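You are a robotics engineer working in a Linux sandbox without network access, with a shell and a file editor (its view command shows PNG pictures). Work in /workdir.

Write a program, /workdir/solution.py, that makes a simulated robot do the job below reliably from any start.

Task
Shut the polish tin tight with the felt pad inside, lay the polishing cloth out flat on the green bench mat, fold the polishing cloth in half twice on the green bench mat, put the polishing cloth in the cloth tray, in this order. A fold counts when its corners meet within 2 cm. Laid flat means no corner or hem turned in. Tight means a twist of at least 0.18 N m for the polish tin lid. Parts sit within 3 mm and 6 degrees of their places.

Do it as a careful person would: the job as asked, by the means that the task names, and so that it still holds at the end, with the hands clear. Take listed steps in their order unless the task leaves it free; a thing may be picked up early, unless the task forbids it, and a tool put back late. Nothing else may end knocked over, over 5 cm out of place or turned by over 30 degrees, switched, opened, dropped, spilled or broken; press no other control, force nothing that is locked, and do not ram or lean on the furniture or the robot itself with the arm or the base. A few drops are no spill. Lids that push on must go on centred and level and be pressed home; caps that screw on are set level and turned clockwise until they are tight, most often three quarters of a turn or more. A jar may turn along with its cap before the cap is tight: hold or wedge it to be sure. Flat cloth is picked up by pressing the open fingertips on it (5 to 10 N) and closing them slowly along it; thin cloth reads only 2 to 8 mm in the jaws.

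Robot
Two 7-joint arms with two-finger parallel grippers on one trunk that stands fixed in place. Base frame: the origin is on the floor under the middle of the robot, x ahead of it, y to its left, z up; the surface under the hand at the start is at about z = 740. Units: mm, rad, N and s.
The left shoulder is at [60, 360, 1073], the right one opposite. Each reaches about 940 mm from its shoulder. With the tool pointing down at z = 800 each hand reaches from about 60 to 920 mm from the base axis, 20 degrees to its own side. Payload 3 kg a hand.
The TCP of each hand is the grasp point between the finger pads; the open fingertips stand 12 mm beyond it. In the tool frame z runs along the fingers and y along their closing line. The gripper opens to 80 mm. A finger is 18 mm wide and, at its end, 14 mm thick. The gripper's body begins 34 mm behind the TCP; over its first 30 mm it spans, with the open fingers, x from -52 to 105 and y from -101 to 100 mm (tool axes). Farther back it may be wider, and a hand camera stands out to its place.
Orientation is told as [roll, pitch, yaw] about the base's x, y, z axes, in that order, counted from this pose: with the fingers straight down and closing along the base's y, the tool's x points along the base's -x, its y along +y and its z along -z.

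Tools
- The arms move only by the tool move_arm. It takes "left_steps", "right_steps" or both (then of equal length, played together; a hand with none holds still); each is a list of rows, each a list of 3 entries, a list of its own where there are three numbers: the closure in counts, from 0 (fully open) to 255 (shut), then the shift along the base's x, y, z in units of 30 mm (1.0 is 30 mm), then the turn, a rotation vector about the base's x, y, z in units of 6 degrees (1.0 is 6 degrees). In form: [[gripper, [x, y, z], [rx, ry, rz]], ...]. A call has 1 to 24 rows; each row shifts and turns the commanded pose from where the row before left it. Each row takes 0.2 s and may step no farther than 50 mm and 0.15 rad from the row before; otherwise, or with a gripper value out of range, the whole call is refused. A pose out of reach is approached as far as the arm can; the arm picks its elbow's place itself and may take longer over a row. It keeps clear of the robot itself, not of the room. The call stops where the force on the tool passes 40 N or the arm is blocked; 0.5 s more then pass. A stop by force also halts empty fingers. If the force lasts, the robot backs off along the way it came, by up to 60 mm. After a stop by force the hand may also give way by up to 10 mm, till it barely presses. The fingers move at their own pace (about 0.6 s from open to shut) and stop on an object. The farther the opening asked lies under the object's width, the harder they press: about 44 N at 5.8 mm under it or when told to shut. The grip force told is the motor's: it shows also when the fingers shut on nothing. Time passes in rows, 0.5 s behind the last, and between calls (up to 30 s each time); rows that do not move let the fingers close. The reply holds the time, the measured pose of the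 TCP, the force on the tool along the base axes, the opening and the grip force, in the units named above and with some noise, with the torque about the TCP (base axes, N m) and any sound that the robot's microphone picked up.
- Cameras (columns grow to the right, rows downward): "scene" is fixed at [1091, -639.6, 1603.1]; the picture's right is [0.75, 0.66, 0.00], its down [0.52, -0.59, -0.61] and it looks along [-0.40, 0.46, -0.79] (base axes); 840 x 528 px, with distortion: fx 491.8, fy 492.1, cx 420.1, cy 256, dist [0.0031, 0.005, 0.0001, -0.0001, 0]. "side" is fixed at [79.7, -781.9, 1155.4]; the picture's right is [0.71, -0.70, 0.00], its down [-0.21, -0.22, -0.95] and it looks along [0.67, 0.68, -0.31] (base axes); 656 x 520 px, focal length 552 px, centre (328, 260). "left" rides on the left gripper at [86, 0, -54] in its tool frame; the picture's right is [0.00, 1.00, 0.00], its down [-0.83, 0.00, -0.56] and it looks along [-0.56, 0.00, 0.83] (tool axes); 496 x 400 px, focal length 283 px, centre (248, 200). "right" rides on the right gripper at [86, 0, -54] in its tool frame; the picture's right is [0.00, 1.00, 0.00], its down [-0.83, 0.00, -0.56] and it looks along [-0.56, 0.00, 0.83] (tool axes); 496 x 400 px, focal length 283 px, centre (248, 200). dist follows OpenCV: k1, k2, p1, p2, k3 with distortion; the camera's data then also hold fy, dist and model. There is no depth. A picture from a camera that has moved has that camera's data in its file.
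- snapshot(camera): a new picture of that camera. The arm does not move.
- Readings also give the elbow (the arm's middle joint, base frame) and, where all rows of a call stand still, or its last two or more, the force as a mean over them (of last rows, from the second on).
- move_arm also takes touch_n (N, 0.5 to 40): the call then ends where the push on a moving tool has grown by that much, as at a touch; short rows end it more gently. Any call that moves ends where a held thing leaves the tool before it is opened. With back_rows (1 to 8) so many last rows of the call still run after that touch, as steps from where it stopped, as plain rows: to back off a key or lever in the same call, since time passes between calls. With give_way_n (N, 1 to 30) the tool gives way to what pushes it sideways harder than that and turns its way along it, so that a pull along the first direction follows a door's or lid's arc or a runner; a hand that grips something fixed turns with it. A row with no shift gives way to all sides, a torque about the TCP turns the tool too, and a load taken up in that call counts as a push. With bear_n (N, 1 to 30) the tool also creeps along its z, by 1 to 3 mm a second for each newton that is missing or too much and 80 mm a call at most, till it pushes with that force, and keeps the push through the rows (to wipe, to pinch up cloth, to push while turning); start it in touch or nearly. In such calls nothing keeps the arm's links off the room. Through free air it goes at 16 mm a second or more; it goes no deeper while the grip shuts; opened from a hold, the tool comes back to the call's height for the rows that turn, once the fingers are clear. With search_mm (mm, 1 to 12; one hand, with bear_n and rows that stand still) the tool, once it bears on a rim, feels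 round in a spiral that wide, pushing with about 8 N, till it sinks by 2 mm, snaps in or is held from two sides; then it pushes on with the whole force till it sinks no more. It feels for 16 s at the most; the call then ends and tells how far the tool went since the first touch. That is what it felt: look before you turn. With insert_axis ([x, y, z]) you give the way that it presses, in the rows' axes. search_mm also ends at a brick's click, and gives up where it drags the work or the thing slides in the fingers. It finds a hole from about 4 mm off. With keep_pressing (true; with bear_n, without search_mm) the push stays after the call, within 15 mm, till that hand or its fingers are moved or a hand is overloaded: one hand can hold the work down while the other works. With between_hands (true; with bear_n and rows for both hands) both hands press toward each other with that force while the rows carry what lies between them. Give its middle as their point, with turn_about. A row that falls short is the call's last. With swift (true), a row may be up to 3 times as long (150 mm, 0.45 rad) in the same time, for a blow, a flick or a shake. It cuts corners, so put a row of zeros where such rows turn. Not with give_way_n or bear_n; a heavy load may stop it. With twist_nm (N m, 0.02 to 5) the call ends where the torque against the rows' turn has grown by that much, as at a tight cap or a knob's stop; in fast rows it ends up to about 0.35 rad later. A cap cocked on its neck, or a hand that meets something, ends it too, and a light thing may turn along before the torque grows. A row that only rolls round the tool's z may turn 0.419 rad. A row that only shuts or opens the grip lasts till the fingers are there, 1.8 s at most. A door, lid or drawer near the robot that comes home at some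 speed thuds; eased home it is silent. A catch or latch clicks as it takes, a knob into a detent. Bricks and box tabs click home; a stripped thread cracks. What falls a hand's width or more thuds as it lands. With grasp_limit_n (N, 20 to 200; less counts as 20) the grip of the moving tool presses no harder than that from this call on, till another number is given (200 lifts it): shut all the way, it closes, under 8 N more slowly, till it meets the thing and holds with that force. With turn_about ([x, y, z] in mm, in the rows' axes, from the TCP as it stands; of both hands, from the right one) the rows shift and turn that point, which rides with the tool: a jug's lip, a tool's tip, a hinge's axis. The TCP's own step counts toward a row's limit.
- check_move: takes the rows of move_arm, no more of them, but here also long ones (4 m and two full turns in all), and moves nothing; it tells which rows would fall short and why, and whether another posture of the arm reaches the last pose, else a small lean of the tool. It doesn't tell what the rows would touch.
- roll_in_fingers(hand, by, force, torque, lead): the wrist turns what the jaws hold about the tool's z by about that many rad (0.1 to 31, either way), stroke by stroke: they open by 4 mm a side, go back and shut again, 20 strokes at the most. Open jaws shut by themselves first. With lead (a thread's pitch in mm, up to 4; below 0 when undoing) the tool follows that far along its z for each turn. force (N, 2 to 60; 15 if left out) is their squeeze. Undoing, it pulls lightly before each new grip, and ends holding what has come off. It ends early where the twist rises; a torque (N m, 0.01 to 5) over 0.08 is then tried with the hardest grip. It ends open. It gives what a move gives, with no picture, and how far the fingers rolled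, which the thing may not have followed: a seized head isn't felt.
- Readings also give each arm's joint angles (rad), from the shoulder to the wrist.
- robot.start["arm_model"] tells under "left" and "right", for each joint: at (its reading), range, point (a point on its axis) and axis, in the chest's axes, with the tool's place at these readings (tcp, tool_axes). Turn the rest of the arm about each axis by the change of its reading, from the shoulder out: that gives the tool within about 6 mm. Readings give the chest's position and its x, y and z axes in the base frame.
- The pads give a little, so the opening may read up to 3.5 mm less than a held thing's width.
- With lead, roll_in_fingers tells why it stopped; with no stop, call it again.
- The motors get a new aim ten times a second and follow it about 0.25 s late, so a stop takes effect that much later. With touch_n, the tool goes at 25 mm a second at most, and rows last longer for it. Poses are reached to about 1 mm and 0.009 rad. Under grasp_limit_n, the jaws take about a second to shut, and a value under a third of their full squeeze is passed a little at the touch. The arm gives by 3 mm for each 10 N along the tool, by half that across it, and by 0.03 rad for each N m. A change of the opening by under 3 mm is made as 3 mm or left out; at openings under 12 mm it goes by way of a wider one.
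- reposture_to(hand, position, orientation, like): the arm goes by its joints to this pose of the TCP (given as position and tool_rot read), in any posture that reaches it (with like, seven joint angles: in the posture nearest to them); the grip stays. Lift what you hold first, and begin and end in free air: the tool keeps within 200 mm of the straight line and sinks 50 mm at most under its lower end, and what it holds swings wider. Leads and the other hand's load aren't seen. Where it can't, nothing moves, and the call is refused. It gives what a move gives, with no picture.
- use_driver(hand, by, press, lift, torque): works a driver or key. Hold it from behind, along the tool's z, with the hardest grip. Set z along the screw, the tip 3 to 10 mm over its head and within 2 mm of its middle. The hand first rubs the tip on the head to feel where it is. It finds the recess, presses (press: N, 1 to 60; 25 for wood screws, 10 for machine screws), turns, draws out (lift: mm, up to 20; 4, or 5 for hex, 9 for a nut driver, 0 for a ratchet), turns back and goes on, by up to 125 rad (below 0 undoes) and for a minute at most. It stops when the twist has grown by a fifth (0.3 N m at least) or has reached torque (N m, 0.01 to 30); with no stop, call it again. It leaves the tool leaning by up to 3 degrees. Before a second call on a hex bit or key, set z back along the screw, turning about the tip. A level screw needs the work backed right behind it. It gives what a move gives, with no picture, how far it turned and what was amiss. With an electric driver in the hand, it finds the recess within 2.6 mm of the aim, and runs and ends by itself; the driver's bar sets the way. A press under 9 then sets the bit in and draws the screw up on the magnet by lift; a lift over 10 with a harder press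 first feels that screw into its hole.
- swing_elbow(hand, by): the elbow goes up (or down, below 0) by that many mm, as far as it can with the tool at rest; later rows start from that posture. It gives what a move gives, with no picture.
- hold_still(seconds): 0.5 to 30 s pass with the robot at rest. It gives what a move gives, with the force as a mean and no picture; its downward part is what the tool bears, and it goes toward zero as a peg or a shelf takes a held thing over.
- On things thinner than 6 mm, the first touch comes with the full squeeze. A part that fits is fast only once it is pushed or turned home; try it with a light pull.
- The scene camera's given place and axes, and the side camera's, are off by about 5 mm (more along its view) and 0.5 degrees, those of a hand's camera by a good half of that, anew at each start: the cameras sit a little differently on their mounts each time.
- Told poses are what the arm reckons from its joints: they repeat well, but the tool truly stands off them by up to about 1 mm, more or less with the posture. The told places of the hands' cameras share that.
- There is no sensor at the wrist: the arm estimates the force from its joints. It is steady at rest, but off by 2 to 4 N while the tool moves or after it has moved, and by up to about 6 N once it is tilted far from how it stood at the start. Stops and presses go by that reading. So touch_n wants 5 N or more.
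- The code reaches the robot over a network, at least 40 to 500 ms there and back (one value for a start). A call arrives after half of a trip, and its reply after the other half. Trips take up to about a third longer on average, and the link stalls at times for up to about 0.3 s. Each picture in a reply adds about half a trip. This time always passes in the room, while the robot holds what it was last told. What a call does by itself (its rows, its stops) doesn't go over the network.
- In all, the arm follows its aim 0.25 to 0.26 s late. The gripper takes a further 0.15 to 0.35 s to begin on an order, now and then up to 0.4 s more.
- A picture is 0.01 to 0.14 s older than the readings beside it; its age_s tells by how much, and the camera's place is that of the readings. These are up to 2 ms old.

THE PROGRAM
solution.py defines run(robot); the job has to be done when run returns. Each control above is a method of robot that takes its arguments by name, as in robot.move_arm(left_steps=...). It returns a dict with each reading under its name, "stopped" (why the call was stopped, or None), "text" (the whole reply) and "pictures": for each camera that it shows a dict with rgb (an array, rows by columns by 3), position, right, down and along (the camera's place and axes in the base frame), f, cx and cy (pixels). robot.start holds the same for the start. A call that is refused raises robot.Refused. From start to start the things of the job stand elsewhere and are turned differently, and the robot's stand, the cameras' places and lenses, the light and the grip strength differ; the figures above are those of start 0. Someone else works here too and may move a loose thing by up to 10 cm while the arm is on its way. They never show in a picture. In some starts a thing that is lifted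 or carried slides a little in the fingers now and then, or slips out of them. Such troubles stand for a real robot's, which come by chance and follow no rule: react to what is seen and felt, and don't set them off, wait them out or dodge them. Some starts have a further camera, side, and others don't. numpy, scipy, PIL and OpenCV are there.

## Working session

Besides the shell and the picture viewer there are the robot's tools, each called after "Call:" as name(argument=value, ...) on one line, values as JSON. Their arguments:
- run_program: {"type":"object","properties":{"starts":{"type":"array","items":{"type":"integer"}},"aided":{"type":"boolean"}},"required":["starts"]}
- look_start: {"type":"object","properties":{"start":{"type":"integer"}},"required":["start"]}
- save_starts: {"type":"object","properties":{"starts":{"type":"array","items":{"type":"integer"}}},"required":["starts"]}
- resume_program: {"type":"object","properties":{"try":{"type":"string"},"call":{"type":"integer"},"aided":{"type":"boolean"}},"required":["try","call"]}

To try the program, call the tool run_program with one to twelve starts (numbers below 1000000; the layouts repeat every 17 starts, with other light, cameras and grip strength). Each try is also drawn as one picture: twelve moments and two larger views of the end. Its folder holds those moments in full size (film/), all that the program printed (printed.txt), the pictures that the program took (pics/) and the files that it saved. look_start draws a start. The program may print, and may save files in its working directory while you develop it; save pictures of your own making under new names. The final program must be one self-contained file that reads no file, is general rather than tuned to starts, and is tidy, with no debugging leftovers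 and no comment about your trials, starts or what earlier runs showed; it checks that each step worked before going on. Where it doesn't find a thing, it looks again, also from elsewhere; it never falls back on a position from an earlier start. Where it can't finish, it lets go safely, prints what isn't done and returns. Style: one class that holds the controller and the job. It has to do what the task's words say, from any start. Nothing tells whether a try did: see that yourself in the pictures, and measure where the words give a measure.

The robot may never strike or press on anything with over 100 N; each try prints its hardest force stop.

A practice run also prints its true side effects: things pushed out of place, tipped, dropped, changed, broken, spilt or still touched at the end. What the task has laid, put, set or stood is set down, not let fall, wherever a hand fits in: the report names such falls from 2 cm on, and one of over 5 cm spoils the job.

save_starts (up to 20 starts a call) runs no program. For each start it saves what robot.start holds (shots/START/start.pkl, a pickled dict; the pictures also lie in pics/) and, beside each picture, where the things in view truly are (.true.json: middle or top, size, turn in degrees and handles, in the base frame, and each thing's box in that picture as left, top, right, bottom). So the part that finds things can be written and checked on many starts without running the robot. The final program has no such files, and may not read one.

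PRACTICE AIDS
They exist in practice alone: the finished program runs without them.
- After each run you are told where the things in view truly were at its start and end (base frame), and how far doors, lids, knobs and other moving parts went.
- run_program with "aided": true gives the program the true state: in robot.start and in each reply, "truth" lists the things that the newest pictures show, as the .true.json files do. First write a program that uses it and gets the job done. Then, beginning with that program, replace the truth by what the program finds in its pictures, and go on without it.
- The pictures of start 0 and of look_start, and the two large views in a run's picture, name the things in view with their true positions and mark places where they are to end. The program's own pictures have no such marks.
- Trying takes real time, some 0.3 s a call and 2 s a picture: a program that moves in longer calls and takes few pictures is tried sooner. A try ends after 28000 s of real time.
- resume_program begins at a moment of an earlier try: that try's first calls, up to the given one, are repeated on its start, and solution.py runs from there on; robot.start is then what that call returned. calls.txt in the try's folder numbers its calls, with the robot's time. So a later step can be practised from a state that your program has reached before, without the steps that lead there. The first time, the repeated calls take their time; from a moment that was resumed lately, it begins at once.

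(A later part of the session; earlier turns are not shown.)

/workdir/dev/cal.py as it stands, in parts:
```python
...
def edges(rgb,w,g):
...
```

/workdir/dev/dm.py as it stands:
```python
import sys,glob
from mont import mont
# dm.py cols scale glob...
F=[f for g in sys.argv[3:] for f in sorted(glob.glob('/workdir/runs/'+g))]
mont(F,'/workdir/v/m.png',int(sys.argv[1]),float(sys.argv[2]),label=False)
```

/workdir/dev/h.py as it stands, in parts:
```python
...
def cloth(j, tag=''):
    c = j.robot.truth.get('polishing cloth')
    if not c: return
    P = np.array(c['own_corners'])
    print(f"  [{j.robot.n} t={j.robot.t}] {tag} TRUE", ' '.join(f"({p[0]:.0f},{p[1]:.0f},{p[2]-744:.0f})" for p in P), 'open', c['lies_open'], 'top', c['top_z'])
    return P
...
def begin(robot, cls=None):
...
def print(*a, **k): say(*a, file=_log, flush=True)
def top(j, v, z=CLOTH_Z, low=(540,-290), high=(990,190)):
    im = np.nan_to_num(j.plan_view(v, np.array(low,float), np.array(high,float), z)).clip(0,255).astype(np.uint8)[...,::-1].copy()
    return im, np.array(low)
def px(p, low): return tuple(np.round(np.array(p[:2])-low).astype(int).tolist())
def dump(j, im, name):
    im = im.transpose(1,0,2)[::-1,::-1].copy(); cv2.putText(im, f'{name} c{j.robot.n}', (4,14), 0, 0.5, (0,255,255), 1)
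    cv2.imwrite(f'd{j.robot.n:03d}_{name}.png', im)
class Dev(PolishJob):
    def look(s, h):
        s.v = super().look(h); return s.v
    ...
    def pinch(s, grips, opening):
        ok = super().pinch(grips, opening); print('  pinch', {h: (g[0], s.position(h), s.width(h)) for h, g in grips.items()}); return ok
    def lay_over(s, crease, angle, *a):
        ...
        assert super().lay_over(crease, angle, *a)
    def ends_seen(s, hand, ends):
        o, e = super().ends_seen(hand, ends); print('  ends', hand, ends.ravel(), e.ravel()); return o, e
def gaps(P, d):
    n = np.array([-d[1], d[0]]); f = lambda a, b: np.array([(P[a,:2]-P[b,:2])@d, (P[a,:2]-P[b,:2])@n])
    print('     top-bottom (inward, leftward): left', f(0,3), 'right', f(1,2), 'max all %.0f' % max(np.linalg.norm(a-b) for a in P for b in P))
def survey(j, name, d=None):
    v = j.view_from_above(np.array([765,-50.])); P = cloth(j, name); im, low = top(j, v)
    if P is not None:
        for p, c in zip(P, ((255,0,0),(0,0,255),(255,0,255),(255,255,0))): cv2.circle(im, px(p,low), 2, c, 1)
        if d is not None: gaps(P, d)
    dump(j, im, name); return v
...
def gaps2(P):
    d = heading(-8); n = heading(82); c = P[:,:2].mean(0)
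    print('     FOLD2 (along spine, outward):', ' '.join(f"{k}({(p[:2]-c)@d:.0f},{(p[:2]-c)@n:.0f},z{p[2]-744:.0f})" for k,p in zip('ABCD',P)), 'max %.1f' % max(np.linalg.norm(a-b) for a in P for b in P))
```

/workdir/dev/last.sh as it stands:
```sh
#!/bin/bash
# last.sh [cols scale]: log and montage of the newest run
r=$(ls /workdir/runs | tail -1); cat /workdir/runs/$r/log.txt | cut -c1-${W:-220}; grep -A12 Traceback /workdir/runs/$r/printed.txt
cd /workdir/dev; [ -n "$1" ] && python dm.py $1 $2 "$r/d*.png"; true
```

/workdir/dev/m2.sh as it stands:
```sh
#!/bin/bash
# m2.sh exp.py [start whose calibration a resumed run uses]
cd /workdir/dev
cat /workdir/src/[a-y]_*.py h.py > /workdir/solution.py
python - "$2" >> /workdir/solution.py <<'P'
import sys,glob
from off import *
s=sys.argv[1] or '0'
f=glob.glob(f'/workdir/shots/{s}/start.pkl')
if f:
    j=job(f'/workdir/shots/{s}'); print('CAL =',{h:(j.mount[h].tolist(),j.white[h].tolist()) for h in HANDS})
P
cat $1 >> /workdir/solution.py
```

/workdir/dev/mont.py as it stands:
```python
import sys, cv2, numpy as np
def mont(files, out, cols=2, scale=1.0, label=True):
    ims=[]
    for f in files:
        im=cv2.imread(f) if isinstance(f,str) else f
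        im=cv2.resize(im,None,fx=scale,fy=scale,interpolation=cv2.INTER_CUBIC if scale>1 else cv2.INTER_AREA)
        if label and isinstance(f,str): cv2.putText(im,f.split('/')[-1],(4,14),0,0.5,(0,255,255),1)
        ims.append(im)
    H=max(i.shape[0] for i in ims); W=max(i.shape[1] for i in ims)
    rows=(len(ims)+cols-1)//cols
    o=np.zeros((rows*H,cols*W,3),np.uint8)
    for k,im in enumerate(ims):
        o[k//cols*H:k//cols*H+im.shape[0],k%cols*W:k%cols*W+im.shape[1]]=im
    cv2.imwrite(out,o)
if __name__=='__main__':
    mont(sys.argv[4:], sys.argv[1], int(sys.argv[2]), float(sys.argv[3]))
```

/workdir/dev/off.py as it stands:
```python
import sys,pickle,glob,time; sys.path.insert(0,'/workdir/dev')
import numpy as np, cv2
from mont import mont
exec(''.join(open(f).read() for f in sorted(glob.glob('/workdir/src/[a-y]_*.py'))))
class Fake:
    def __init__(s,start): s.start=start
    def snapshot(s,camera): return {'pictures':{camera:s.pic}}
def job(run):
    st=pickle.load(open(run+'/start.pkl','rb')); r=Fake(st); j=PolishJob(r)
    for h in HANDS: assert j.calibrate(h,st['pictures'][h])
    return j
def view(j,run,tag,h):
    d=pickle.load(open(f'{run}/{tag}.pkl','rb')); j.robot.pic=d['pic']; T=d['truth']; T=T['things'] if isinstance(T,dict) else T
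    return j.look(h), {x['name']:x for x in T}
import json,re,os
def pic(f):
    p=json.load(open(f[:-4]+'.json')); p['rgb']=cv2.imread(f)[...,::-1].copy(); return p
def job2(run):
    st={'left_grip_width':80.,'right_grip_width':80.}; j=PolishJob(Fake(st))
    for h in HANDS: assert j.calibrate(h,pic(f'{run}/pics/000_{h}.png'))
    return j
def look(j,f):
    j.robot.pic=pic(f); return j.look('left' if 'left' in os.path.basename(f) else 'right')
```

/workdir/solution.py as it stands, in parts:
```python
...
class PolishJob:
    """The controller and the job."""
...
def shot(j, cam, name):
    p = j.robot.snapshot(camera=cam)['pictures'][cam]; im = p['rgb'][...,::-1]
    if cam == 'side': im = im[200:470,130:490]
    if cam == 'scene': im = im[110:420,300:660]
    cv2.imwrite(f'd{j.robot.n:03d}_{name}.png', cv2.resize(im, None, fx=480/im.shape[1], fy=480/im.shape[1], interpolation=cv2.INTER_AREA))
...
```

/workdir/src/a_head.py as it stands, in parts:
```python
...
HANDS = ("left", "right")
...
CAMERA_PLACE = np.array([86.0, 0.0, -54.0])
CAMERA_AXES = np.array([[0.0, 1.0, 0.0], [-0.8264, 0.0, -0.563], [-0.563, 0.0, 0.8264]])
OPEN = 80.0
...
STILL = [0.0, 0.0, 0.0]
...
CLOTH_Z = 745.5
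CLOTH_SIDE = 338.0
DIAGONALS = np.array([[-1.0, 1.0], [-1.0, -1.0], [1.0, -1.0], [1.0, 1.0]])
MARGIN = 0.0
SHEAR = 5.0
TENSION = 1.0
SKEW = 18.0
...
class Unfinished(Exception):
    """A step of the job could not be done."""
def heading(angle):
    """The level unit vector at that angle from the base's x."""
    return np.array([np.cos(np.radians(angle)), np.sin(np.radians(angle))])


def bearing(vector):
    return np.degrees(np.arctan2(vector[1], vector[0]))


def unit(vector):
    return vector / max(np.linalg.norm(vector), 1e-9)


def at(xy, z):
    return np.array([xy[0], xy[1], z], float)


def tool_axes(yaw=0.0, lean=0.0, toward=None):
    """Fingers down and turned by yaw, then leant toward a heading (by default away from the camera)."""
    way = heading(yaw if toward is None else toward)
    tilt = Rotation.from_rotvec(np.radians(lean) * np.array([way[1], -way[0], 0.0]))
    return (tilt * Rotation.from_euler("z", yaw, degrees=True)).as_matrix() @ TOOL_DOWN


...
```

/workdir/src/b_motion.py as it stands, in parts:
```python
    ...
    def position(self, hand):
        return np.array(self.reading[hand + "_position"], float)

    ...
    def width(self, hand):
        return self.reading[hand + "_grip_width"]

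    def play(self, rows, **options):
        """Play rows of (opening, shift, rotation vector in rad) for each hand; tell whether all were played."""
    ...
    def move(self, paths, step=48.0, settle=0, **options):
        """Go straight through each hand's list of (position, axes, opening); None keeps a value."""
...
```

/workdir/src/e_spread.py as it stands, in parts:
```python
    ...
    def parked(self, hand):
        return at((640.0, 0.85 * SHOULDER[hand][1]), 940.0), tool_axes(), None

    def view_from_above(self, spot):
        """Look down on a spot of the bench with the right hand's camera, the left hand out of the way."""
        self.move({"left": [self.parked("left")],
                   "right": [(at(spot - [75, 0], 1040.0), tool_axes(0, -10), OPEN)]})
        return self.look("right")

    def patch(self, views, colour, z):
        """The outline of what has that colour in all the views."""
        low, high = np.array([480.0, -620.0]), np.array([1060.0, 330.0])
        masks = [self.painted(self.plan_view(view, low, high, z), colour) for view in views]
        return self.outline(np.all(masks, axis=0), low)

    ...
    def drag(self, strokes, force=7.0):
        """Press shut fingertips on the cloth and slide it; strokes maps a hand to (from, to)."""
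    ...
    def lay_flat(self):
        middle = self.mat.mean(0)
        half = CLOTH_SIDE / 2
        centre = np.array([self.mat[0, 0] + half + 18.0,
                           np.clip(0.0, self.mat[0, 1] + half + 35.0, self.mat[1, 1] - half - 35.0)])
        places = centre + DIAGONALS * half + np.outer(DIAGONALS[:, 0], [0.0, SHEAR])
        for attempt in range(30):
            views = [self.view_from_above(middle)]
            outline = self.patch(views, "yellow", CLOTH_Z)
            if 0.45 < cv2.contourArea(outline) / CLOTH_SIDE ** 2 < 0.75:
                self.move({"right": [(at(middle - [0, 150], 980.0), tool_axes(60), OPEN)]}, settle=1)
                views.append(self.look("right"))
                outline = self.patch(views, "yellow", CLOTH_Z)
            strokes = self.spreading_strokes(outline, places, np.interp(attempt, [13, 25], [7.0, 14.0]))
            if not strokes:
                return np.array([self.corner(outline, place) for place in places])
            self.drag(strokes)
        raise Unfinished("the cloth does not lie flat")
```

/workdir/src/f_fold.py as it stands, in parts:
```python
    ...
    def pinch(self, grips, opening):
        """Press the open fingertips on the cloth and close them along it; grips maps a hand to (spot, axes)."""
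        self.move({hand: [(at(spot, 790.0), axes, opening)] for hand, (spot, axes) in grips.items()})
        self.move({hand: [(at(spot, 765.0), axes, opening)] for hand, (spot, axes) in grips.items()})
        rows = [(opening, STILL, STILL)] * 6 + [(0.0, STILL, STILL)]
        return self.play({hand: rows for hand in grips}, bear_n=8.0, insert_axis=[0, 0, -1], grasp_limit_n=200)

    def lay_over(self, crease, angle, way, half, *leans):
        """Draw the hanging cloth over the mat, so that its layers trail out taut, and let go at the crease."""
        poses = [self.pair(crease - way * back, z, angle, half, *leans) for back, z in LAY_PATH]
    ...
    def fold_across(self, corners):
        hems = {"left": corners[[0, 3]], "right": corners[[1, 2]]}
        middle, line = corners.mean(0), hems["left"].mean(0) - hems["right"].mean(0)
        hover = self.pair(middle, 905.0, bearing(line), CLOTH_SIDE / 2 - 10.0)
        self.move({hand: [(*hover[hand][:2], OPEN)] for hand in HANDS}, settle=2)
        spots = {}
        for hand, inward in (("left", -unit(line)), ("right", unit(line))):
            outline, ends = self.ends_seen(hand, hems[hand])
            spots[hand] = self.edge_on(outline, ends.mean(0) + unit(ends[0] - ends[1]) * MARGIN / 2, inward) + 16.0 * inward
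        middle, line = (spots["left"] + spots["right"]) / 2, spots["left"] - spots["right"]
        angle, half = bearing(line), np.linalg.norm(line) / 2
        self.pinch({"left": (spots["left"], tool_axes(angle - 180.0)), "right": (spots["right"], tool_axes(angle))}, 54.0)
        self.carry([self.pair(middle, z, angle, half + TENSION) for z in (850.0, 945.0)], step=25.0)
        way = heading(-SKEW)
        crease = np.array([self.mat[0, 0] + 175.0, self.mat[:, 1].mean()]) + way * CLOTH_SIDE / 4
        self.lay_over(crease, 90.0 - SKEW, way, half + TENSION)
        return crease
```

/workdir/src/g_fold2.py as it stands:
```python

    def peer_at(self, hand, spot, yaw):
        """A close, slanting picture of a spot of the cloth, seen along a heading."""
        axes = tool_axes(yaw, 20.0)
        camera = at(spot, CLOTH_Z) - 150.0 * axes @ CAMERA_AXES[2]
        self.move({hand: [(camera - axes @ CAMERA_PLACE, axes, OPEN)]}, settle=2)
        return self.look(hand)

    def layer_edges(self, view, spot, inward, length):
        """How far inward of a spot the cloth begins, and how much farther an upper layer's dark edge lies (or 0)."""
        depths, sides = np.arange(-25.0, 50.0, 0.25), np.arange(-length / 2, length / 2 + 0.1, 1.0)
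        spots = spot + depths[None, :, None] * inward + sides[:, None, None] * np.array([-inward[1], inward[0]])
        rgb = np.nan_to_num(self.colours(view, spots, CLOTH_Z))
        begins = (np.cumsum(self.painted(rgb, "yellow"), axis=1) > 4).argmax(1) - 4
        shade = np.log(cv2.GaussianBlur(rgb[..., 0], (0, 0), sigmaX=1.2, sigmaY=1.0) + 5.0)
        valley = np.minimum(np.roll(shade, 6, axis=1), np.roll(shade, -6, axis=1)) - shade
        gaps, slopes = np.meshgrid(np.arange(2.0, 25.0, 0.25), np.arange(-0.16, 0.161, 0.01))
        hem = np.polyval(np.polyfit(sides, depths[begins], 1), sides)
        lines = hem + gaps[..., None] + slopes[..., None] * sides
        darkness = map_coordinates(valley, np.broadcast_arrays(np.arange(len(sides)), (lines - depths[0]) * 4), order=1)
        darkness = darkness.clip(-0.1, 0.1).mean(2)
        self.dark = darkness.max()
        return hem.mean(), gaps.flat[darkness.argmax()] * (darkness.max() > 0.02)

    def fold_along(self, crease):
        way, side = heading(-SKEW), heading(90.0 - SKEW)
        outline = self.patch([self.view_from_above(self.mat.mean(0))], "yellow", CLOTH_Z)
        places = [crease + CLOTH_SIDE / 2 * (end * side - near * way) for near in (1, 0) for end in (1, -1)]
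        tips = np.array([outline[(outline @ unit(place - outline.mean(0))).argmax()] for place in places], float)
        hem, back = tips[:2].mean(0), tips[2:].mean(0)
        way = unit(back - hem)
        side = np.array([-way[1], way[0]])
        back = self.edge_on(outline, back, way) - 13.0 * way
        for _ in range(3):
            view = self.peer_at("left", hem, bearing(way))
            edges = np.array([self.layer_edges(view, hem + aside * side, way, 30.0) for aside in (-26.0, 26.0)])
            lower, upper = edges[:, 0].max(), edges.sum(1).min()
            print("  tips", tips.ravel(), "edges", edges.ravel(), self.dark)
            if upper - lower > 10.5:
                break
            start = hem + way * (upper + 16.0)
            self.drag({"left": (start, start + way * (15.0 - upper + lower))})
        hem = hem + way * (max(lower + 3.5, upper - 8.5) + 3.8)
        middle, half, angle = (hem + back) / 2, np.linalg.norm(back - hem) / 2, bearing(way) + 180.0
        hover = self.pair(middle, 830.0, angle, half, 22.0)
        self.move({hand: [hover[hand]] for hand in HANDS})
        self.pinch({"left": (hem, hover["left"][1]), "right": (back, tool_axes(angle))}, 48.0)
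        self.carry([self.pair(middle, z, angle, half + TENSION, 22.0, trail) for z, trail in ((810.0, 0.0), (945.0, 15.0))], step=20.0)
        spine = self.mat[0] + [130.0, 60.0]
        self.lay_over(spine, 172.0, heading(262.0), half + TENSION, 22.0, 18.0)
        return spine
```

View /workdir/v/m.png

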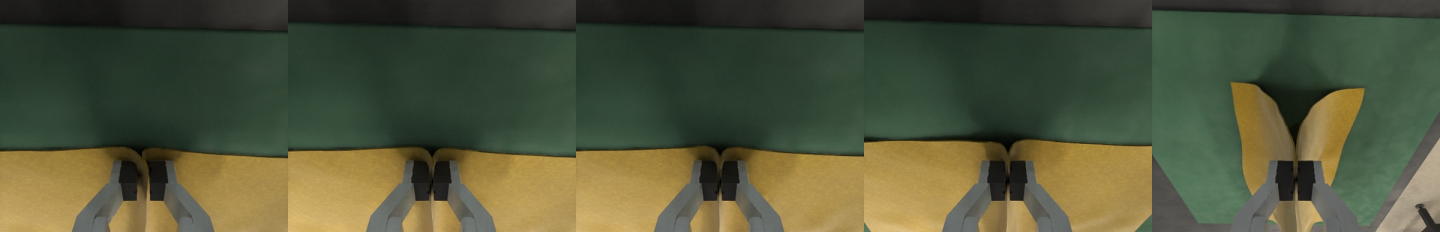

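```bash
cd /workdir/dev; python - <<'E'
p='/workdir/src/e_spread.py'; s=open(p).read()
s=s.replace(" + np.outer(DIAGONALS[:, 0], [0.0, SHEAR])"," - np.outer(DIAGONALS[:, 0], [0.0, SHEAR])")
open(p,'w').write(s)
p='/workdir/src/a_head.py'; s=open(p).read()
s=s.replace("MARGIN = 0.0\nSHEAR = 5.0\n","SHEAR = 2.0\n").replace("CLOTH_SIDE = 338.0","CLOTH_SIDE = 339.0"); open(p,'w').write(s)
p='/workdir/src/f_fold.py'; s=open(p).read()
s=s.replace("ends.mean(0) + unit(ends[0] - ends[1]) * MARGIN / 2","ends.mean(0)")
s=s.replace('''        return self.play({hand: rows for hand in grips}, bear_n=8.0, insert_axis=[0, 0, -1], grasp_limit_n=200)
''','''        self.play({hand: rows for hand in grips}, bear_n=8.0, insert_axis=[0, 0, -1], grasp_limit_n=200)
        self.play({hand: [(0.0, [0, 0, 1.5], STILL)] * 2 + [(0.0, STILL, STILL)] * 4 for hand in grips})
        return all(1.2 < self.width(hand) < 12.0 for hand in grips)
''')
open(p,'w').write(s)
p='/workdir/src/g_fold2.py'; s=open(p).read()
a=s.index("    def peer_at"); b=s.index("    def layer_edges")
s=s[:a]+'''    def peer_at(self, targets):
        """Close, slanting pictures of the cloth; targets maps a hand to (spot, heading to look along)."""
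        paths = {hand: [self.parked(hand)] for hand in HANDS}
        for hand, (spot, way) in targets.items():
            axes = tool_axes(bearing(way), 12.0)
            camera = at(spot, CLOTH_Z) - 150.0 * axes @ CAMERA_AXES[2]
            paths[hand] = [(camera - axes @ CAMERA_PLACE, axes, OPEN)]
        self.move(paths, settle=2)
        return {hand: self.look(hand) for hand in targets}

'''+s[b:]
a=s.index("    def fold_along"); b=s.index("        way = unit(back - hem)")
s=s[:a]+'''    def folded_corners(self, way):
        """The outline of the folded cloth and its corners: near left, near right, far right, far left."""
        outline = self.patch([self.view_from_above(self.mat.mean(0))], "yellow", CLOTH_Z)
        diagonals = DIAGONALS @ [way, [-way[1], way[0]]]
        return outline, outline[(outline @ diagonals.T).argmax(0)].astype(float)

    def match_corners(self):
        """Slide the upper layer of the once folded cloth till its corners lie on the lower ones."""
        for attempt in range(5):
            outline, tips = self.folded_corners(heading(-SKEW))
            side = unit(tips[3] - tips[2])
            way = np.array([side[1], -side[0]])
            ends = {"left": (tips[0], tips[3], -side), "right": (tips[1], tips[2], side)}
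            views = self.peer_at({hand: (tip, way + inward) for hand, (tip, _, inward) in ends.items()})
            aside, short = np.zeros(2), {}
            for hand, (tip, end, inward) in ends.items():
                aside += inward * self.layer_edges(views[hand], tip + 28.0 * way, inward, 26.0)[1]
                short[hand] = self.layer_edges(views[hand], tip + 28.0 * inward, way, 26.0)[1] or min(
                    CLOTH_SIDE - 2.0 * (end - tip) @ way, 0.0)
            print("  match", "aside", aside @ side, "short", short)
            if np.linalg.norm(aside) < 4.0 + attempt and all(-14.0 < gap < 7.0 + attempt for gap in short.values()):
                return outline, tips
            strokes = {}
            for hand, (tip, end, inward) in ends.items():
                shift = -aside - way * (short[hand] + 3.0) * (not -14.0 < short[hand] < 4.0)
                start = (end - 70.0 * way if shift @ way > 0 else tip + (max(short[hand], 0.0) + 22.0) * way)
                start = start + inward * (22.0 + max(aside @ inward, 0.0))
                strokes[hand] = (start, start + shift)
            self.drag(strokes)
        raise Unfinished("the corners of the first fold do not meet")

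    def fold_along(self, outline, tips):
        hem, back = tips[:2].mean(0), tips[2:].mean(0)
'''+s[b:]
s=s.replace('view = self.peer_at("left", hem, bearing(way))','view = self.peer_at({"left": (hem, way)})["left"]')
s=s.replace('print("  tips", tips.ravel(), "edges", edges.ravel(), self.dark)','print("  edges", edges.ravel())')
open(p,'w').write(s)
p='h.py'; s=open(p).read()
s=s.replace("print('  pinch', {h: (g[0], s.position(h), s.width(h)) for h, g in grips.items()})","print('  pinch', ok, [(h, s.width(h)) for h in grips])")
s=s.replace("    def ends_seen(s","""    def folded_corners(s, way):
        o, t = super().folded_corners(way); P = cloth(s, 'folded'); print('     tips', t.ravel())
        if P is not None and np.linalg.norm(P[0]-P[1]) > 150: gaps(P, way)
        im, low = top(s, s.va); dump(s, im, 'folded'); return o, t
    def ends_seen(s""")
open(p,'w').write(s)
E
cat > e57.py <<'E'
def run(robot):
    j = begin(robot, Dev); j.mat=np.array([[552,-267],[979,168.]])
    j.fold_along(*j.match_corners()); survey(j,'fold2'); gaps2(cloth(j))
E
./m2.sh e57.py 2
```

```text
(no output)
```

Call:
resume_program(try="069_start2", call=109, aided=true)

```text
start 2: the program ran to its end; ended at 262 s after 28 calls; force stops 0; side effects: none; picture: runs/071_start2/film.png
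truly, at the start (base frame, mm): polish tin middle [633.0, 241.0, 760.0], turned -107.0 degrees; felt pad middle [719.0, 248.0, 746.0], turned -114.0 degrees; polish tin lid middle [827.0, 230.0, 746.0], turned -102.0 degrees; polishing cloth middle [765.0, -29.0, 759.0], its own corners [[660.0, 30.0, 745.0], [696.0, -147.0, 745.0], [853.0, -96.0, 745.0], [822.0, 88.0, 745.0]], 33% lying open; green bench mat top [765.0, -50.0, 744.0], turned -90.0 degrees; cloth tray top [765.0, -415.0, 744.0], turned -90.0 degrees; cloth tray middle [765.0, -415.0, 755.0], turned -90.0 degrees
truly, at the end (base frame, mm): polish tin middle [633.0, 241.0, 760.0], turned -107.0 degrees; felt pad middle [719.0, 248.0, 746.0], turned -114.0 degrees; polish tin lid middle [827.0, 230.0, 746.0], turned -102.0 degrees; polishing cloth middle [697.0, -121.0, 751.0], its own corners [[632.0, -17.0, 745.0], [643.0, -40.0, 745.0], [639.0, -40.0, 746.0], [617.0, -27.0, 745.0]], 29% lying open; green bench mat top [765.0, -50.0, 744.0], turned -90.0 degrees; cloth tray top [765.0, -415.0, 744.0], turned -90.0 degrees
```

```bash
cd /workdir/dev; ./last.sh 4 0.75 | sed 's/array//g; s/np.float64//g'
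```

```text
  [2 t=203.0] folded TRUE (717,148,1) (600,-172,2) (601,-188,1) (711,134,1) open 0.53 top 760.0
     tips [ 717.  148.  602. -186.  760. -239.  869.   83.]
     top-bottom (inward, leftward): left [ 1.4 15.2] right [-5.9 14.9] max all 355
  match aside 13.999999999999996 short {'left': (3.5), 'right': 0.0}
  [10 t=214.6] folded TRUE (715,139,3) (598,-181,2) (601,-188,1) (711,134,1) open 0.53 top 763.0
     tips [ 716.  140.  602. -187.  757. -238.  870.   84.]
     top-bottom (inward, leftward): left [2.3 6. ] right [-5.   5.7] max all 346
  match aside 4.499999999999999 short {'left': (5.25), 'right': 0.0}
  edges [-17.1  17.2 -17.9  20.2]
  pinch True [('left', 2.6), ('right', 7.6)]
  [22] HANG A(17,43,z28) B(14,-18,z33) C(6,-2,z38) D(6,-1,z31)
  [28 t=261.4] fold2 TRUE (632,-17,1) (643,-40,1) (639,-40,2) (617,-27,1) open 0.29 top 788.0
  [28 t=261.4]  TRUE (632,-17,1) (643,-40,1) (639,-40,2) (617,-27,1) open 0.29 top 788.0
     FOLD2 (along spine, outward): A(-3,14,z1) B(11,-7,z1) C(7,-8,z2) D(-16,2,z1) max 29.1
```

View /workdir/v/m.png

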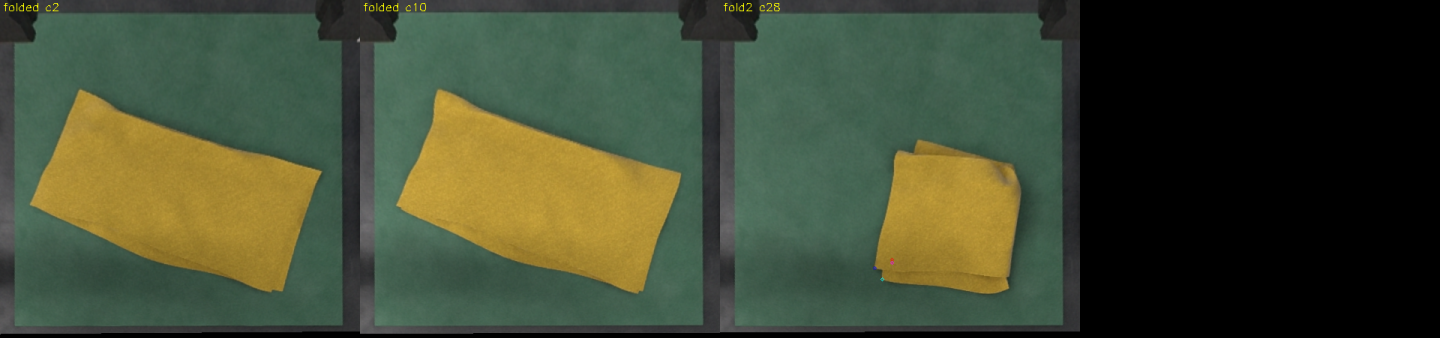

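```bash
cd /workdir/dev; sed -i 's/back = self.edge_on(outline, back, way) - 13.0 \* way/back = self.edge_on(outline, back, way) - INSET * way/' ../src/g_fold2.py
cat > e58.py <<'E'
class D2(Dev):
    def pinch(s, grips, opening):
        ok = super().pinch(grips, opening); shot(s,'left','p'); shot(s,'right','p'); cloth(s,'pinched'); return ok
    def lay_over(s,*a,**k):
        print('  widths', [s.width(h) for h in HANDS]); shot(s,'right','up'); return super().lay_over(*a,**k)
def run(robot):
    j = begin(robot, D2); j.mat=np.array([[552,-267],[979,168.]])
    j.fold_along(*PolishJob.folded_corners(j,heading(-SKEW))); survey(j,'fold2'); gaps2(cloth(j))
E
cat > var.sh <<'E'
#!/bin/bash
# var.sh exp start 'A=1;B=2'
cd /workdir/dev; ./m2.sh $1 $2; echo "$3" >> /workdir/solution.py; echo "print('VAR $3')" >> /workdir/solution.py
E
cat > lastn.sh <<'E'
#!/bin/bash
# lastn.sh N cols scale : logs and montage of the N newest runs
R=$(ls /workdir/runs | tail -$1); G=""
for r in $R; do echo "== $r"; grep -v "${X:-]  TRUE\|fold2 TRUE}" /workdir/runs/$r/log.txt | sed 's/array//g; s/np.float64//g' | cut -c1-${W:-170}; grep -A14 Traceback /workdir/runs/$r/printed.txt | tail -4; G="$G $r/d*${P:-}.png"; done
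cd /workdir/dev; set -f; [ -n "$2" ] && python dm.py $2 $3 $G; true
E
chmod +x var.sh lastn.sh; ./var.sh e58.py 2 'INSET=5.0'
```

```text
(no output)
```

Call:
resume_program(try="071_start2", call=119, aided=true)

```text
start 2: the program ran to its end; ended at 248 s after 20 calls; force stops 0; side effects: none; picture: runs/072_start2/film.png
truly, at the start (base frame, mm): polish tin middle [633.0, 241.0, 760.0], turned -107.0 degrees; felt pad middle [719.0, 248.0, 746.0], turned -114.0 degrees; polish tin lid middle [827.0, 230.0, 746.0], turned -102.0 degrees; polishing cloth middle [765.0, -29.0, 759.0], its own corners [[660.0, 30.0, 745.0], [696.0, -147.0, 745.0], [853.0, -96.0, 745.0], [822.0, 88.0, 745.0]], 33% lying open; green bench mat top [765.0, -50.0, 744.0], turned -90.0 degrees; cloth tray top [765.0, -415.0, 744.0], turned -90.0 degrees; cloth tray middle [765.0, -415.0, 755.0], turned -90.0 degrees
truly, at the end (base frame, mm): polish tin middle [633.0, 241.0, 760.0], turned -107.0 degrees; felt pad middle [719.0, 248.0, 746.0], turned -114.0 degrees; polish tin lid middle [827.0, 230.0, 746.0], turned -102.0 degrees; polishing cloth middle [685.0, -113.0, 750.0], its own corners [[602.0, -23.0, 749.0], [619.0, -37.0, 745.0], [611.0, -29.0, 747.0], [615.0, -25.0, 747.0]], 25% lying open; green bench mat top [765.0, -50.0, 744.0], turned -90.0 degrees; cloth tray top [765.0, -415.0, 744.0], turned -90.0 degrees
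```

```bash
cd /workdir/dev; ./var.sh e58.py 2 'INSET=26.0'
```

```text
(no output)
```

Call:
resume_program(try="071_start2", call=119, aided=true)

```text
start 2: the program ran to its end; ended at 252 s after 20 calls; force stops 0; side effects: none; picture: runs/073_start2/film.png
truly, at the start (base frame, mm): polish tin middle [633.0, 241.0, 760.0], turned -107.0 degrees; felt pad middle [719.0, 248.0, 746.0], turned -114.0 degrees; polish tin lid middle [827.0, 230.0, 746.0], turned -102.0 degrees; polishing cloth middle [765.0, -29.0, 759.0], its own corners [[660.0, 30.0, 745.0], [696.0, -147.0, 745.0], [853.0, -96.0, 745.0], [822.0, 88.0, 745.0]], 33% lying open; green bench mat top [765.0, -50.0, 744.0], turned -90.0 degrees; cloth tray top [765.0, -415.0, 744.0], turned -90.0 degrees; cloth tray middle [765.0, -415.0, 755.0], turned -90.0 degrees
truly, at the end (base frame, mm): polish tin middle [633.0, 241.0, 760.0], turned -107.0 degrees; felt pad middle [719.0, 248.0, 746.0], turned -114.0 degrees; polish tin lid middle [827.0, 230.0, 746.0], turned -102.0 degrees; polishing cloth middle [763.0, -103.0, 765.0], its own corners [[715.0, -12.0, 757.0], [790.0, -50.0, 754.0], [759.0, -88.0, 745.0], [739.0, -4.0, 747.0]], 21% lying open; green bench mat top [765.0, -50.0, 744.0], turned -90.0 degrees; cloth tray top [765.0, -415.0, 744.0], turned -90.0 degrees
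```

```bash
cd /workdir/dev; ./lastn.sh 2 4 0.8
```

```text
== 072_start2
VAR INSET=5.0
  edges [-13.6  17.5 -14.8  20.5]
  pinch True [('left', 4.6), ('right', 1.6)]
  [11 t=230.5] pinched TRUE (693,131,3) (602,-160,3) (599,-162,1) (699,127,1) open 0.48 top 765.0
  widths [4.4, 1.6]
  [14] HANG A(-4,30,z36) B(3,-6,z36) C(-4,-5,z29) D(4,19,z32)
     FOLD2 (along spine, outward): A(-10,4,z5) B(8,-7,z1) C(-1,-1,z3) D(3,4,z3) max 22.4
== 073_start2
VAR INSET=26.0
  edges [-17.2  17.  -18.   20.2]
  [7] stop=None ('l', [654.4, -21.7, 779.7], [-0.6, -1.2, 0.5], 48.0) ('r', [782.4, -66.5, 764.8], [0.0, 0.3, 0.5], 48.0) left hand OOR: row 1 (row 1: the arm would meet 
  pinch False [('left', 0.0), ('right', 2.0)]
  [11 t=235.7] pinched TRUE (720,132,3) (614,-182,3) (602,-188,1) (714,134,1) open 0.49 top 783.0
  widths [0.0, 2.0]
  [14] HANG A(72,22,z15) B(120,-29,z3) C(104,-61,z1) D(72,52,z1)
     FOLD2 (along spine, outward): A(-39,21,z13) B(40,-6,z10) C(15,-48,z1) D(-16,33,z3) max 88.6
```

View /workdir/v/m.png

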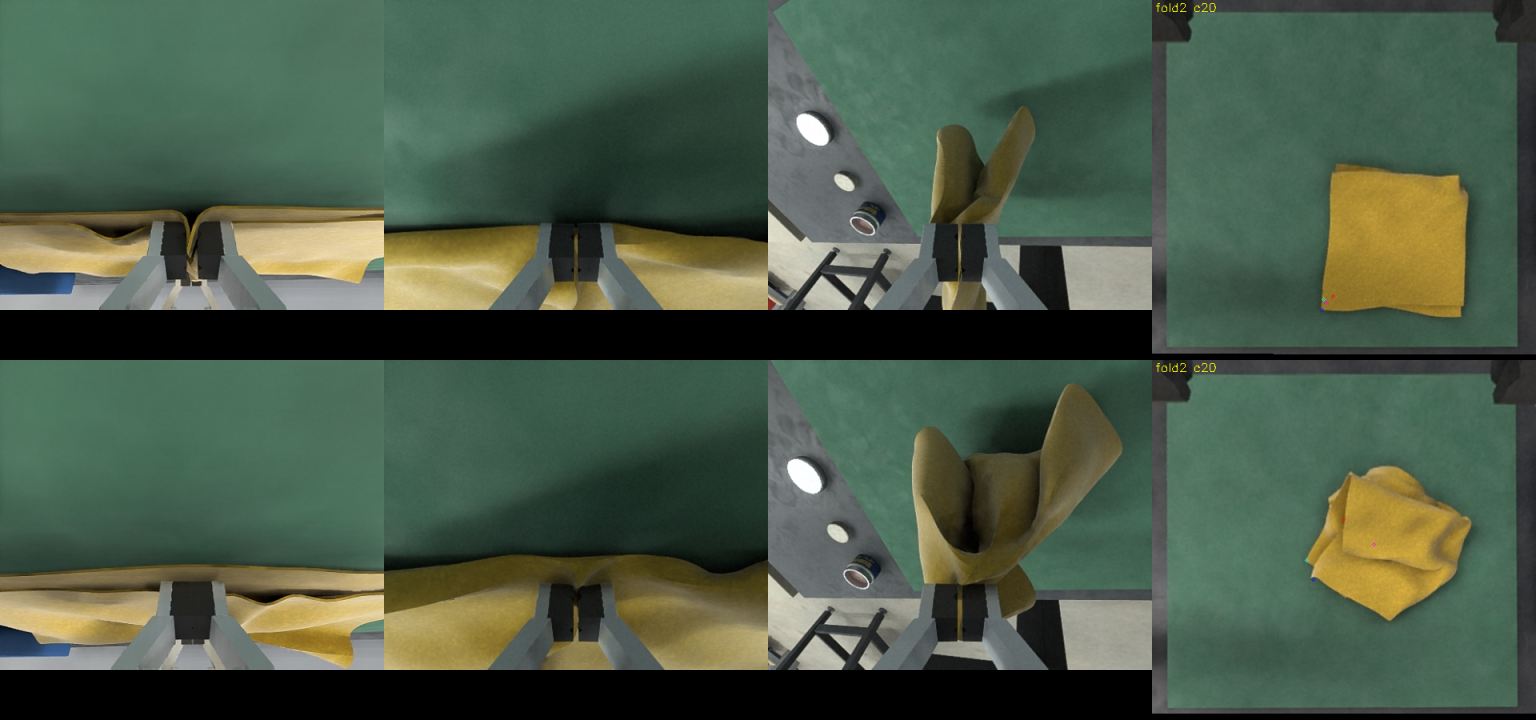

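```bash
cd /workdir/dev; cat > e59.py <<'E'
def run(robot):
    j = begin(robot, Dev); j.mat=np.array([[552,-267],[979,168.]])
    d=heading(-8); n=heading(82)
    j.view_from_above(np.array([765,-50.]))
    im,low=top(j,j.va); 
    for p in ([775,-170],[785,-70]): cv2.circle(im,px(p,low),3,(0,0,255),1)
    dump(j,im,'before')
    s=np.array([775,-170.]); j.drag({'right':(s,s-n*22)}); survey(j,'a'); gaps2(cloth(j))
    s=np.array([780,-75.]); j.drag({'right':(s,s+d*14)}); survey(j,'b'); gaps2(cloth(j))
E
./m2.sh e59.py 2
```

```text
(no output)
```

Call:
resume_program(try="071_start2", call=137, aided=true)

```text
start 2: the program ran to its end; ended at 278 s after 12 calls; force stops 0; side effects: none; picture: runs/074_start2/film.png
truly, at the start (base frame, mm): polish tin middle [633.0, 241.0, 760.0], turned -107.0 degrees; felt pad middle [719.0, 248.0, 746.0], turned -114.0 degrees; polish tin lid middle [827.0, 230.0, 746.0], turned -102.0 degrees; polishing cloth middle [765.0, -29.0, 759.0], its own corners [[660.0, 30.0, 745.0], [696.0, -147.0, 745.0], [853.0, -96.0, 745.0], [822.0, 88.0, 745.0]], 33% lying open; green bench mat top [765.0, -50.0, 744.0], turned -90.0 degrees; cloth tray top [765.0, -415.0, 744.0], turned -90.0 degrees; cloth tray middle [765.0, -415.0, 755.0], turned -90.0 degrees
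truly, at the end (base frame, mm): polish tin middle [633.0, 241.0, 760.0], turned -107.0 degrees; felt pad middle [719.0, 248.0, 746.0], turned -114.0 degrees; polish tin lid middle [827.0, 230.0, 746.0], turned -102.0 degrees; polishing cloth middle [703.0, -124.0, 750.0], its own corners [[651.0, -12.0, 745.0], [643.0, -40.0, 746.0], [651.0, -40.0, 747.0], [639.0, -22.0, 745.0]], 28% lying open; green bench mat top [765.0, -50.0, 744.0], turned -90.0 degrees; cloth tray top [765.0, -415.0, 744.0], turned -90.0 degrees
```

```bash
cd /workdir/dev; ./lastn.sh 1 3 1
```

```text
== 074_start2
  [7 t=270.2] a TRUE (641,-18,1) (643,-40,1) (647,-42,3) (625,-28,1) open 0.28 top 785.0
     FOLD2 (along spine, outward): A(0,14,z1) B(5,-7,z1) C(9,-9,z3) D(-14,2,z1) max 26.2
  [12 t=277.4] b TRUE (651,-12,1) (643,-40,2) (651,-40,3) (639,-22,1) open 0.28 top 786.0
     FOLD2 (along spine, outward): A(3,17,z1) B(-1,-12,z2) C(7,-11,z3) D(-8,5,z1) max 29.1
```

View /workdir/v/m.png

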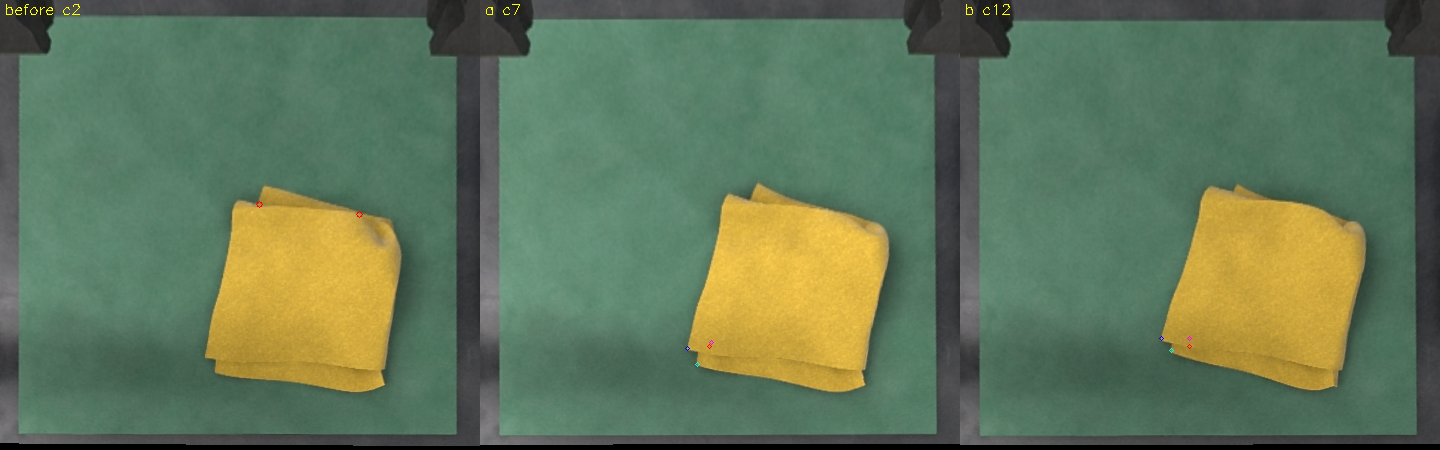

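```bash
cd /workdir/dev; cat > e60.py <<'E'
class D2(Dev):
    def pinch(s, grips, opening):
        def w(t): print(t, *[(h[0], s.position(h)[2], np.round(s.axes(h).T@s.reading[h+'_force'],1).tolist(), np.round(s.axes(h).T@s.reading[h+'_moment'],2).tolist(), 'roll %.3f'%s.axes(h)[2,1], s.width(h)) for h in grips])
        s.move({hand: [(at(spot, 790.0), axes, opening)] for hand, (spot, axes) in grips.items()})
        s.move({hand: [(at(spot, 765.0), axes, opening)] for hand, (spot, axes) in grips.items()},settle=3); w('air')
        s.play({h:[(opening, STILL, STILL)] * 8 for h in grips}, bear_n=FORCE, insert_axis=[0, 0, -1], keep_pressing=True); w('press')
        s.play({h:[(opening, STILL, STILL)] * 4 for h in grips}); w('still')
        for o in (40,32,24,16,0):
            s.play({h:[(o, STILL, STILL)] for h in grips}); w(o)
            if o in (32,16): shot(s,'right','p')
        s.play({hand: [(0.0, [0, 0, FORCE*0.2], STILL)] * 2 + [(0.0, STILL, STILL)] * 4 for hand in grips}); w('eased')
        shot(s,'right','p'); cloth(s,'pinched'); return True
def run(robot):
    j = begin(robot, D2); j.mat=np.array([[552,-267],[979,168.]])
    j.fold_along(*PolishJob.folded_corners(j,heading(-SKEW))); survey(j,'fold2'); gaps2(cloth(j))
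E
./var.sh e60.py 2 'INSET=11.0;FORCE=8'
```

```text
(no output)
```

Call:
resume_program(try="071_start2", call=119, aided=true)

```text
start 2: the program ran to its end; ended at 262 s after 26 calls; force stops 0; side effects: none; picture: runs/075_start2/film.png
truly, at the start (base frame, mm): polish tin middle [633.0, 241.0, 760.0], turned -107.0 degrees; felt pad middle [719.0, 248.0, 746.0], turned -114.0 degrees; polish tin lid middle [827.0, 230.0, 746.0], turned -102.0 degrees; polishing cloth middle [765.0, -29.0, 759.0], its own corners [[660.0, 30.0, 745.0], [696.0, -147.0, 745.0], [853.0, -96.0, 745.0], [822.0, 88.0, 745.0]], 33% lying open; green bench mat top [765.0, -50.0, 744.0], turned -90.0 degrees; cloth tray top [765.0, -415.0, 744.0], turned -90.0 degrees; cloth tray middle [765.0, -415.0, 755.0], turned -90.0 degrees
truly, at the end (base frame, mm): polish tin middle [633.0, 241.0, 760.0], turned -107.0 degrees; felt pad middle [719.0, 248.0, 746.0], turned -114.0 degrees; polish tin lid middle [827.0, 230.0, 746.0], turned -102.0 degrees; polishing cloth middle [632.0, -82.0, 766.0], its own corners [[553.0, -28.0, 745.0], [593.0, -36.0, 745.0], [578.0, -30.0, 745.0], [578.0, -31.0, 746.0]], 16% lying open; green bench mat top [765.0, -50.0, 744.0], turned -90.0 degrees; cloth tray top [765.0, -415.0, 744.0], turned -90.0 degrees
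```

```bash
cd /workdir/dev; ./var.sh e60.py 2 'INSET=11.0;FORCE=16'
```

```text
(no output)
```

Call:
resume_program(try="071_start2", call=119, aided=true)

```text
start 2: the program ran to its end; ended at 257 s after 26 calls; force stops 0; side effects: none; picture: runs/076_start2/film.png
truly, at the start (base frame, mm): polish tin middle [633.0, 241.0, 760.0], turned -107.0 degrees; felt pad middle [719.0, 248.0, 746.0], turned -114.0 degrees; polish tin lid middle [827.0, 230.0, 746.0], turned -102.0 degrees; polishing cloth middle [765.0, -29.0, 759.0], its own corners [[660.0, 30.0, 745.0], [696.0, -147.0, 745.0], [853.0, -96.0, 745.0], [822.0, 88.0, 745.0]], 33% lying open; green bench mat top [765.0, -50.0, 744.0], turned -90.0 degrees; cloth tray top [765.0, -415.0, 744.0], turned -90.0 degrees; cloth tray middle [765.0, -415.0, 755.0], turned -90.0 degrees
truly, at the end (base frame, mm): polish tin middle [633.0, 241.0, 760.0], turned -107.0 degrees; felt pad middle [719.0, 248.0, 746.0], turned -114.0 degrees; polish tin lid middle [827.0, 230.0, 746.0], turned -102.0 degrees; polishing cloth middle [695.0, -125.0, 752.0], its own corners [[633.0, -23.0, 746.0], [640.0, -44.0, 745.0], [622.0, -56.0, 745.0], [618.0, -26.0, 745.0]], 27% lying open; green bench mat top [765.0, -50.0, 744.0], turned -90.0 degrees; cloth tray top [765.0, -415.0, 744.0], turned -90.0 degrees
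```

```bash
cd /workdir/dev; W=220 ./lastn.sh 2 4 0.8
```

```text
== 075_start2
VAR INSET=11.0;FORCE=8
  edges [-17.1  17.  -18.   20.2]
air ('l', (765.7), [-0.8, -0.4, 0.7], [-0.09, 0.1, -0.05], 'roll 0.000', 48.0) ('r', (766.8), [0.1, 1.5, -3.7], [0.05, -0.11, 0.07], 'roll 0.007', 48.0)
press ('l', (760.2), [3.6, 1.7, -20.5], [-0.23, 0.11, -0.05], 'roll 0.000', 48.0) ('r', (765.7), [-3.4, 2.1, -8.2], [-0.23, 0.08, 0.27], 'roll 0.005', 48.2)
still ('l', (760.2), [2.3, 1.1, -22.8], [-0.39, 0.42, -0.04], 'roll 0.000', 48.0) ('r', (766.0), [-3.2, 0.9, -7.7], [-0.32, 0.12, 0.27], 'roll 0.004', 48.0)
40 ('l', (760.5), [-2.7, -0.4, -1.4], [-0.18, -0.08, 0.06], 'roll 0.005', 38.0) ('r', (761.6), [-0.6, -1.1, -1.3], [-0.02, 0.16, 0.25], 'roll 0.000', 40.0)
32 ('l', (760.3), [-4.3, -1.2, -3.8], [-0.04, 0.06, 0.03], 'roll 0.002', 31.2) ('r', (761.4), [-0.1, -1.2, -0.5], [-0.14, 0.22, 0.21], 'roll 0.000', 30.0)
24 ('l', (760.0), [-0.3, -1.3, -11.3], [-0.03, 0.14, 0.01], 'roll -0.002', 24.0) ('r', (761.9), [0.7, -0.7, -1.1], [0.07, 0.04, 0.2], 'roll 0.000', 24.0)
16 ('l', (760.1), [-3.1, 0.3, -7.3], [-0.02, 0.04, 0.06], 'roll -0.000', 14.8) ('r', (761.4), [0.1, 0.4, -0.7], [0.2, 0.08, 0.24], 'roll 0.000', 16.0)
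0 ('l', (760.0), [-4.2, -1.4, -5.9], [-0.01, 0.07, 0.02], 'roll 0.000', 2.0) ('r', (761.7), [0.4, 0.1, -1.2], [0.25, 0.02, 0.17], 'roll 0.000', 0.0)
eased ('l', (760.2), [-3.0, -1.0, -2.0], [-0.03, 0.09, 0.04], 'roll 0.000', 2.0) ('r', (764.2), [0.5, 0.3, -0.5], [0.17, 0.06, 0.11], 'roll 0.000', 0.0)
  [18 t=245.5] pinched TRUE (693,131,3) (595,-166,2) (595,-167,1) (696,124,1) open 0.49 top 764.0
  [20] HANG A(-39,-30,z37) B(-47,-55,z49) C(-52,-45,z45) D(-39,-34,z41)
     FOLD2 (along spine, outward): A(-23,0,z1) B(18,-2,z1) C(2,2,z1) D(2,1,z2) max 40.8
== 076_start2
VAR INSET=11.0;FORCE=16
  edges [-17.6  17.  -18.4  20.2]
air ('l', (765.7), [-0.8, -0.2, 0.4], [-0.03, -0.02, -0.02], 'roll 0.003', 48.0) ('r', (767.1), [0.3, 1.4, -5.2], [0.09, 0.04, 0.21], 'roll -0.000', 48.0)
press ('l', (760.1), [6.2, 4.0, -33.2], [-0.08, 0.35, -0.02], 'roll 0.002', 48.0) ('r', (758.1), [-8.0, 6.7, -17.9], [-0.04, -0.14, -0.01], 'roll -0.002', 48.0)
still ('l', (760.4), [-7.2, -2.0, -5.0], [-0.2, 0.12, -0.05], 'roll 0.002', 48.0) ('r', (758.1), [-6.0, 5.5, -18.2], [-0.09, -0.12, 0.05], 'roll -0.002', 48.0)
40 ('l', (760.4), [-5.7, 1.1, -6.8], [-0.05, -0.19, -0.01], 'roll 0.003', 37.8) ('r', (758.1), [-2.6, 0.0, -15.3], [-0.22, -0.03, 0.23], 'roll -0.002', 38.6)
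  [11] stop=stopped in row 1 (right hand): the held thing left the tool; ('l', [654.5, -23.4, 760.5], [-4.1, 2.6, 9.9], 30.8) ('r', [797.3, -71.6, 758.4], [-0.8, 0.1, 5.4], 30.8) 
32 ('l', (760.5), [0.5, 1.1, -11.0], [-0.13, 0.12, 0.08], 'roll 0.000', 30.8) ('r', (758.4), [-0.8, 0.2, -5.4], [-0.16, 0.09, 0.19], 'roll 0.000', 30.8)
24 ('l', (760.6), [-2.3, 0.2, -3.0], [-0.02, 0.09, 0.04], 'roll 0.000', 23.2) ('r', (758.4), [-0.6, 0.2, -5.3], [0.01, 0.01, 0.26], 'roll -0.000', 23.2)
16 ('l', (760.4), [-2.7, -0.3, -2.2], [-0.08, 0.04, 0.03], 'roll 0.000', 15.2) ('r', (758.4), [-0.2, -0.0, -5.5], [0.13, 0.02, 0.29], 'roll 0.000', 16.8)
0 ('l', (760.7), [-4.9, -1.1, -1.7], [-0.04, 0.06, 0.01], 'roll -0.002', 1.8) ('r', (758.4), [-1.7, 1.3, -6.1], [0.16, 0.08, 0.17], 'roll 0.002', 7.6)
eased ('l', (765.7), [-2.8, 0.3, 2.8], [-0.0, 0.12, 0.11], 'roll -0.000', 1.8) ('r', (763.6), [-0.5, 0.5, -1.2], [0.14, -0.11, 0.18], 'roll 0.002', 2.2)
  [18 t=240.1] pinched TRUE (706,131,2) (606,-161,3) (605,-166,1) (699,123,1) open 0.46 top 783.0
  [20] HANG A(14,23,z32) B(15,-3,z39) C(-1,-0,z48) D(-3,6,z34)
     FOLD2 (along spine, outward): A(3,15,z2) B(13,-5,z1) C(-4,-19,z1) D(-12,10,z1) max 34.8
```

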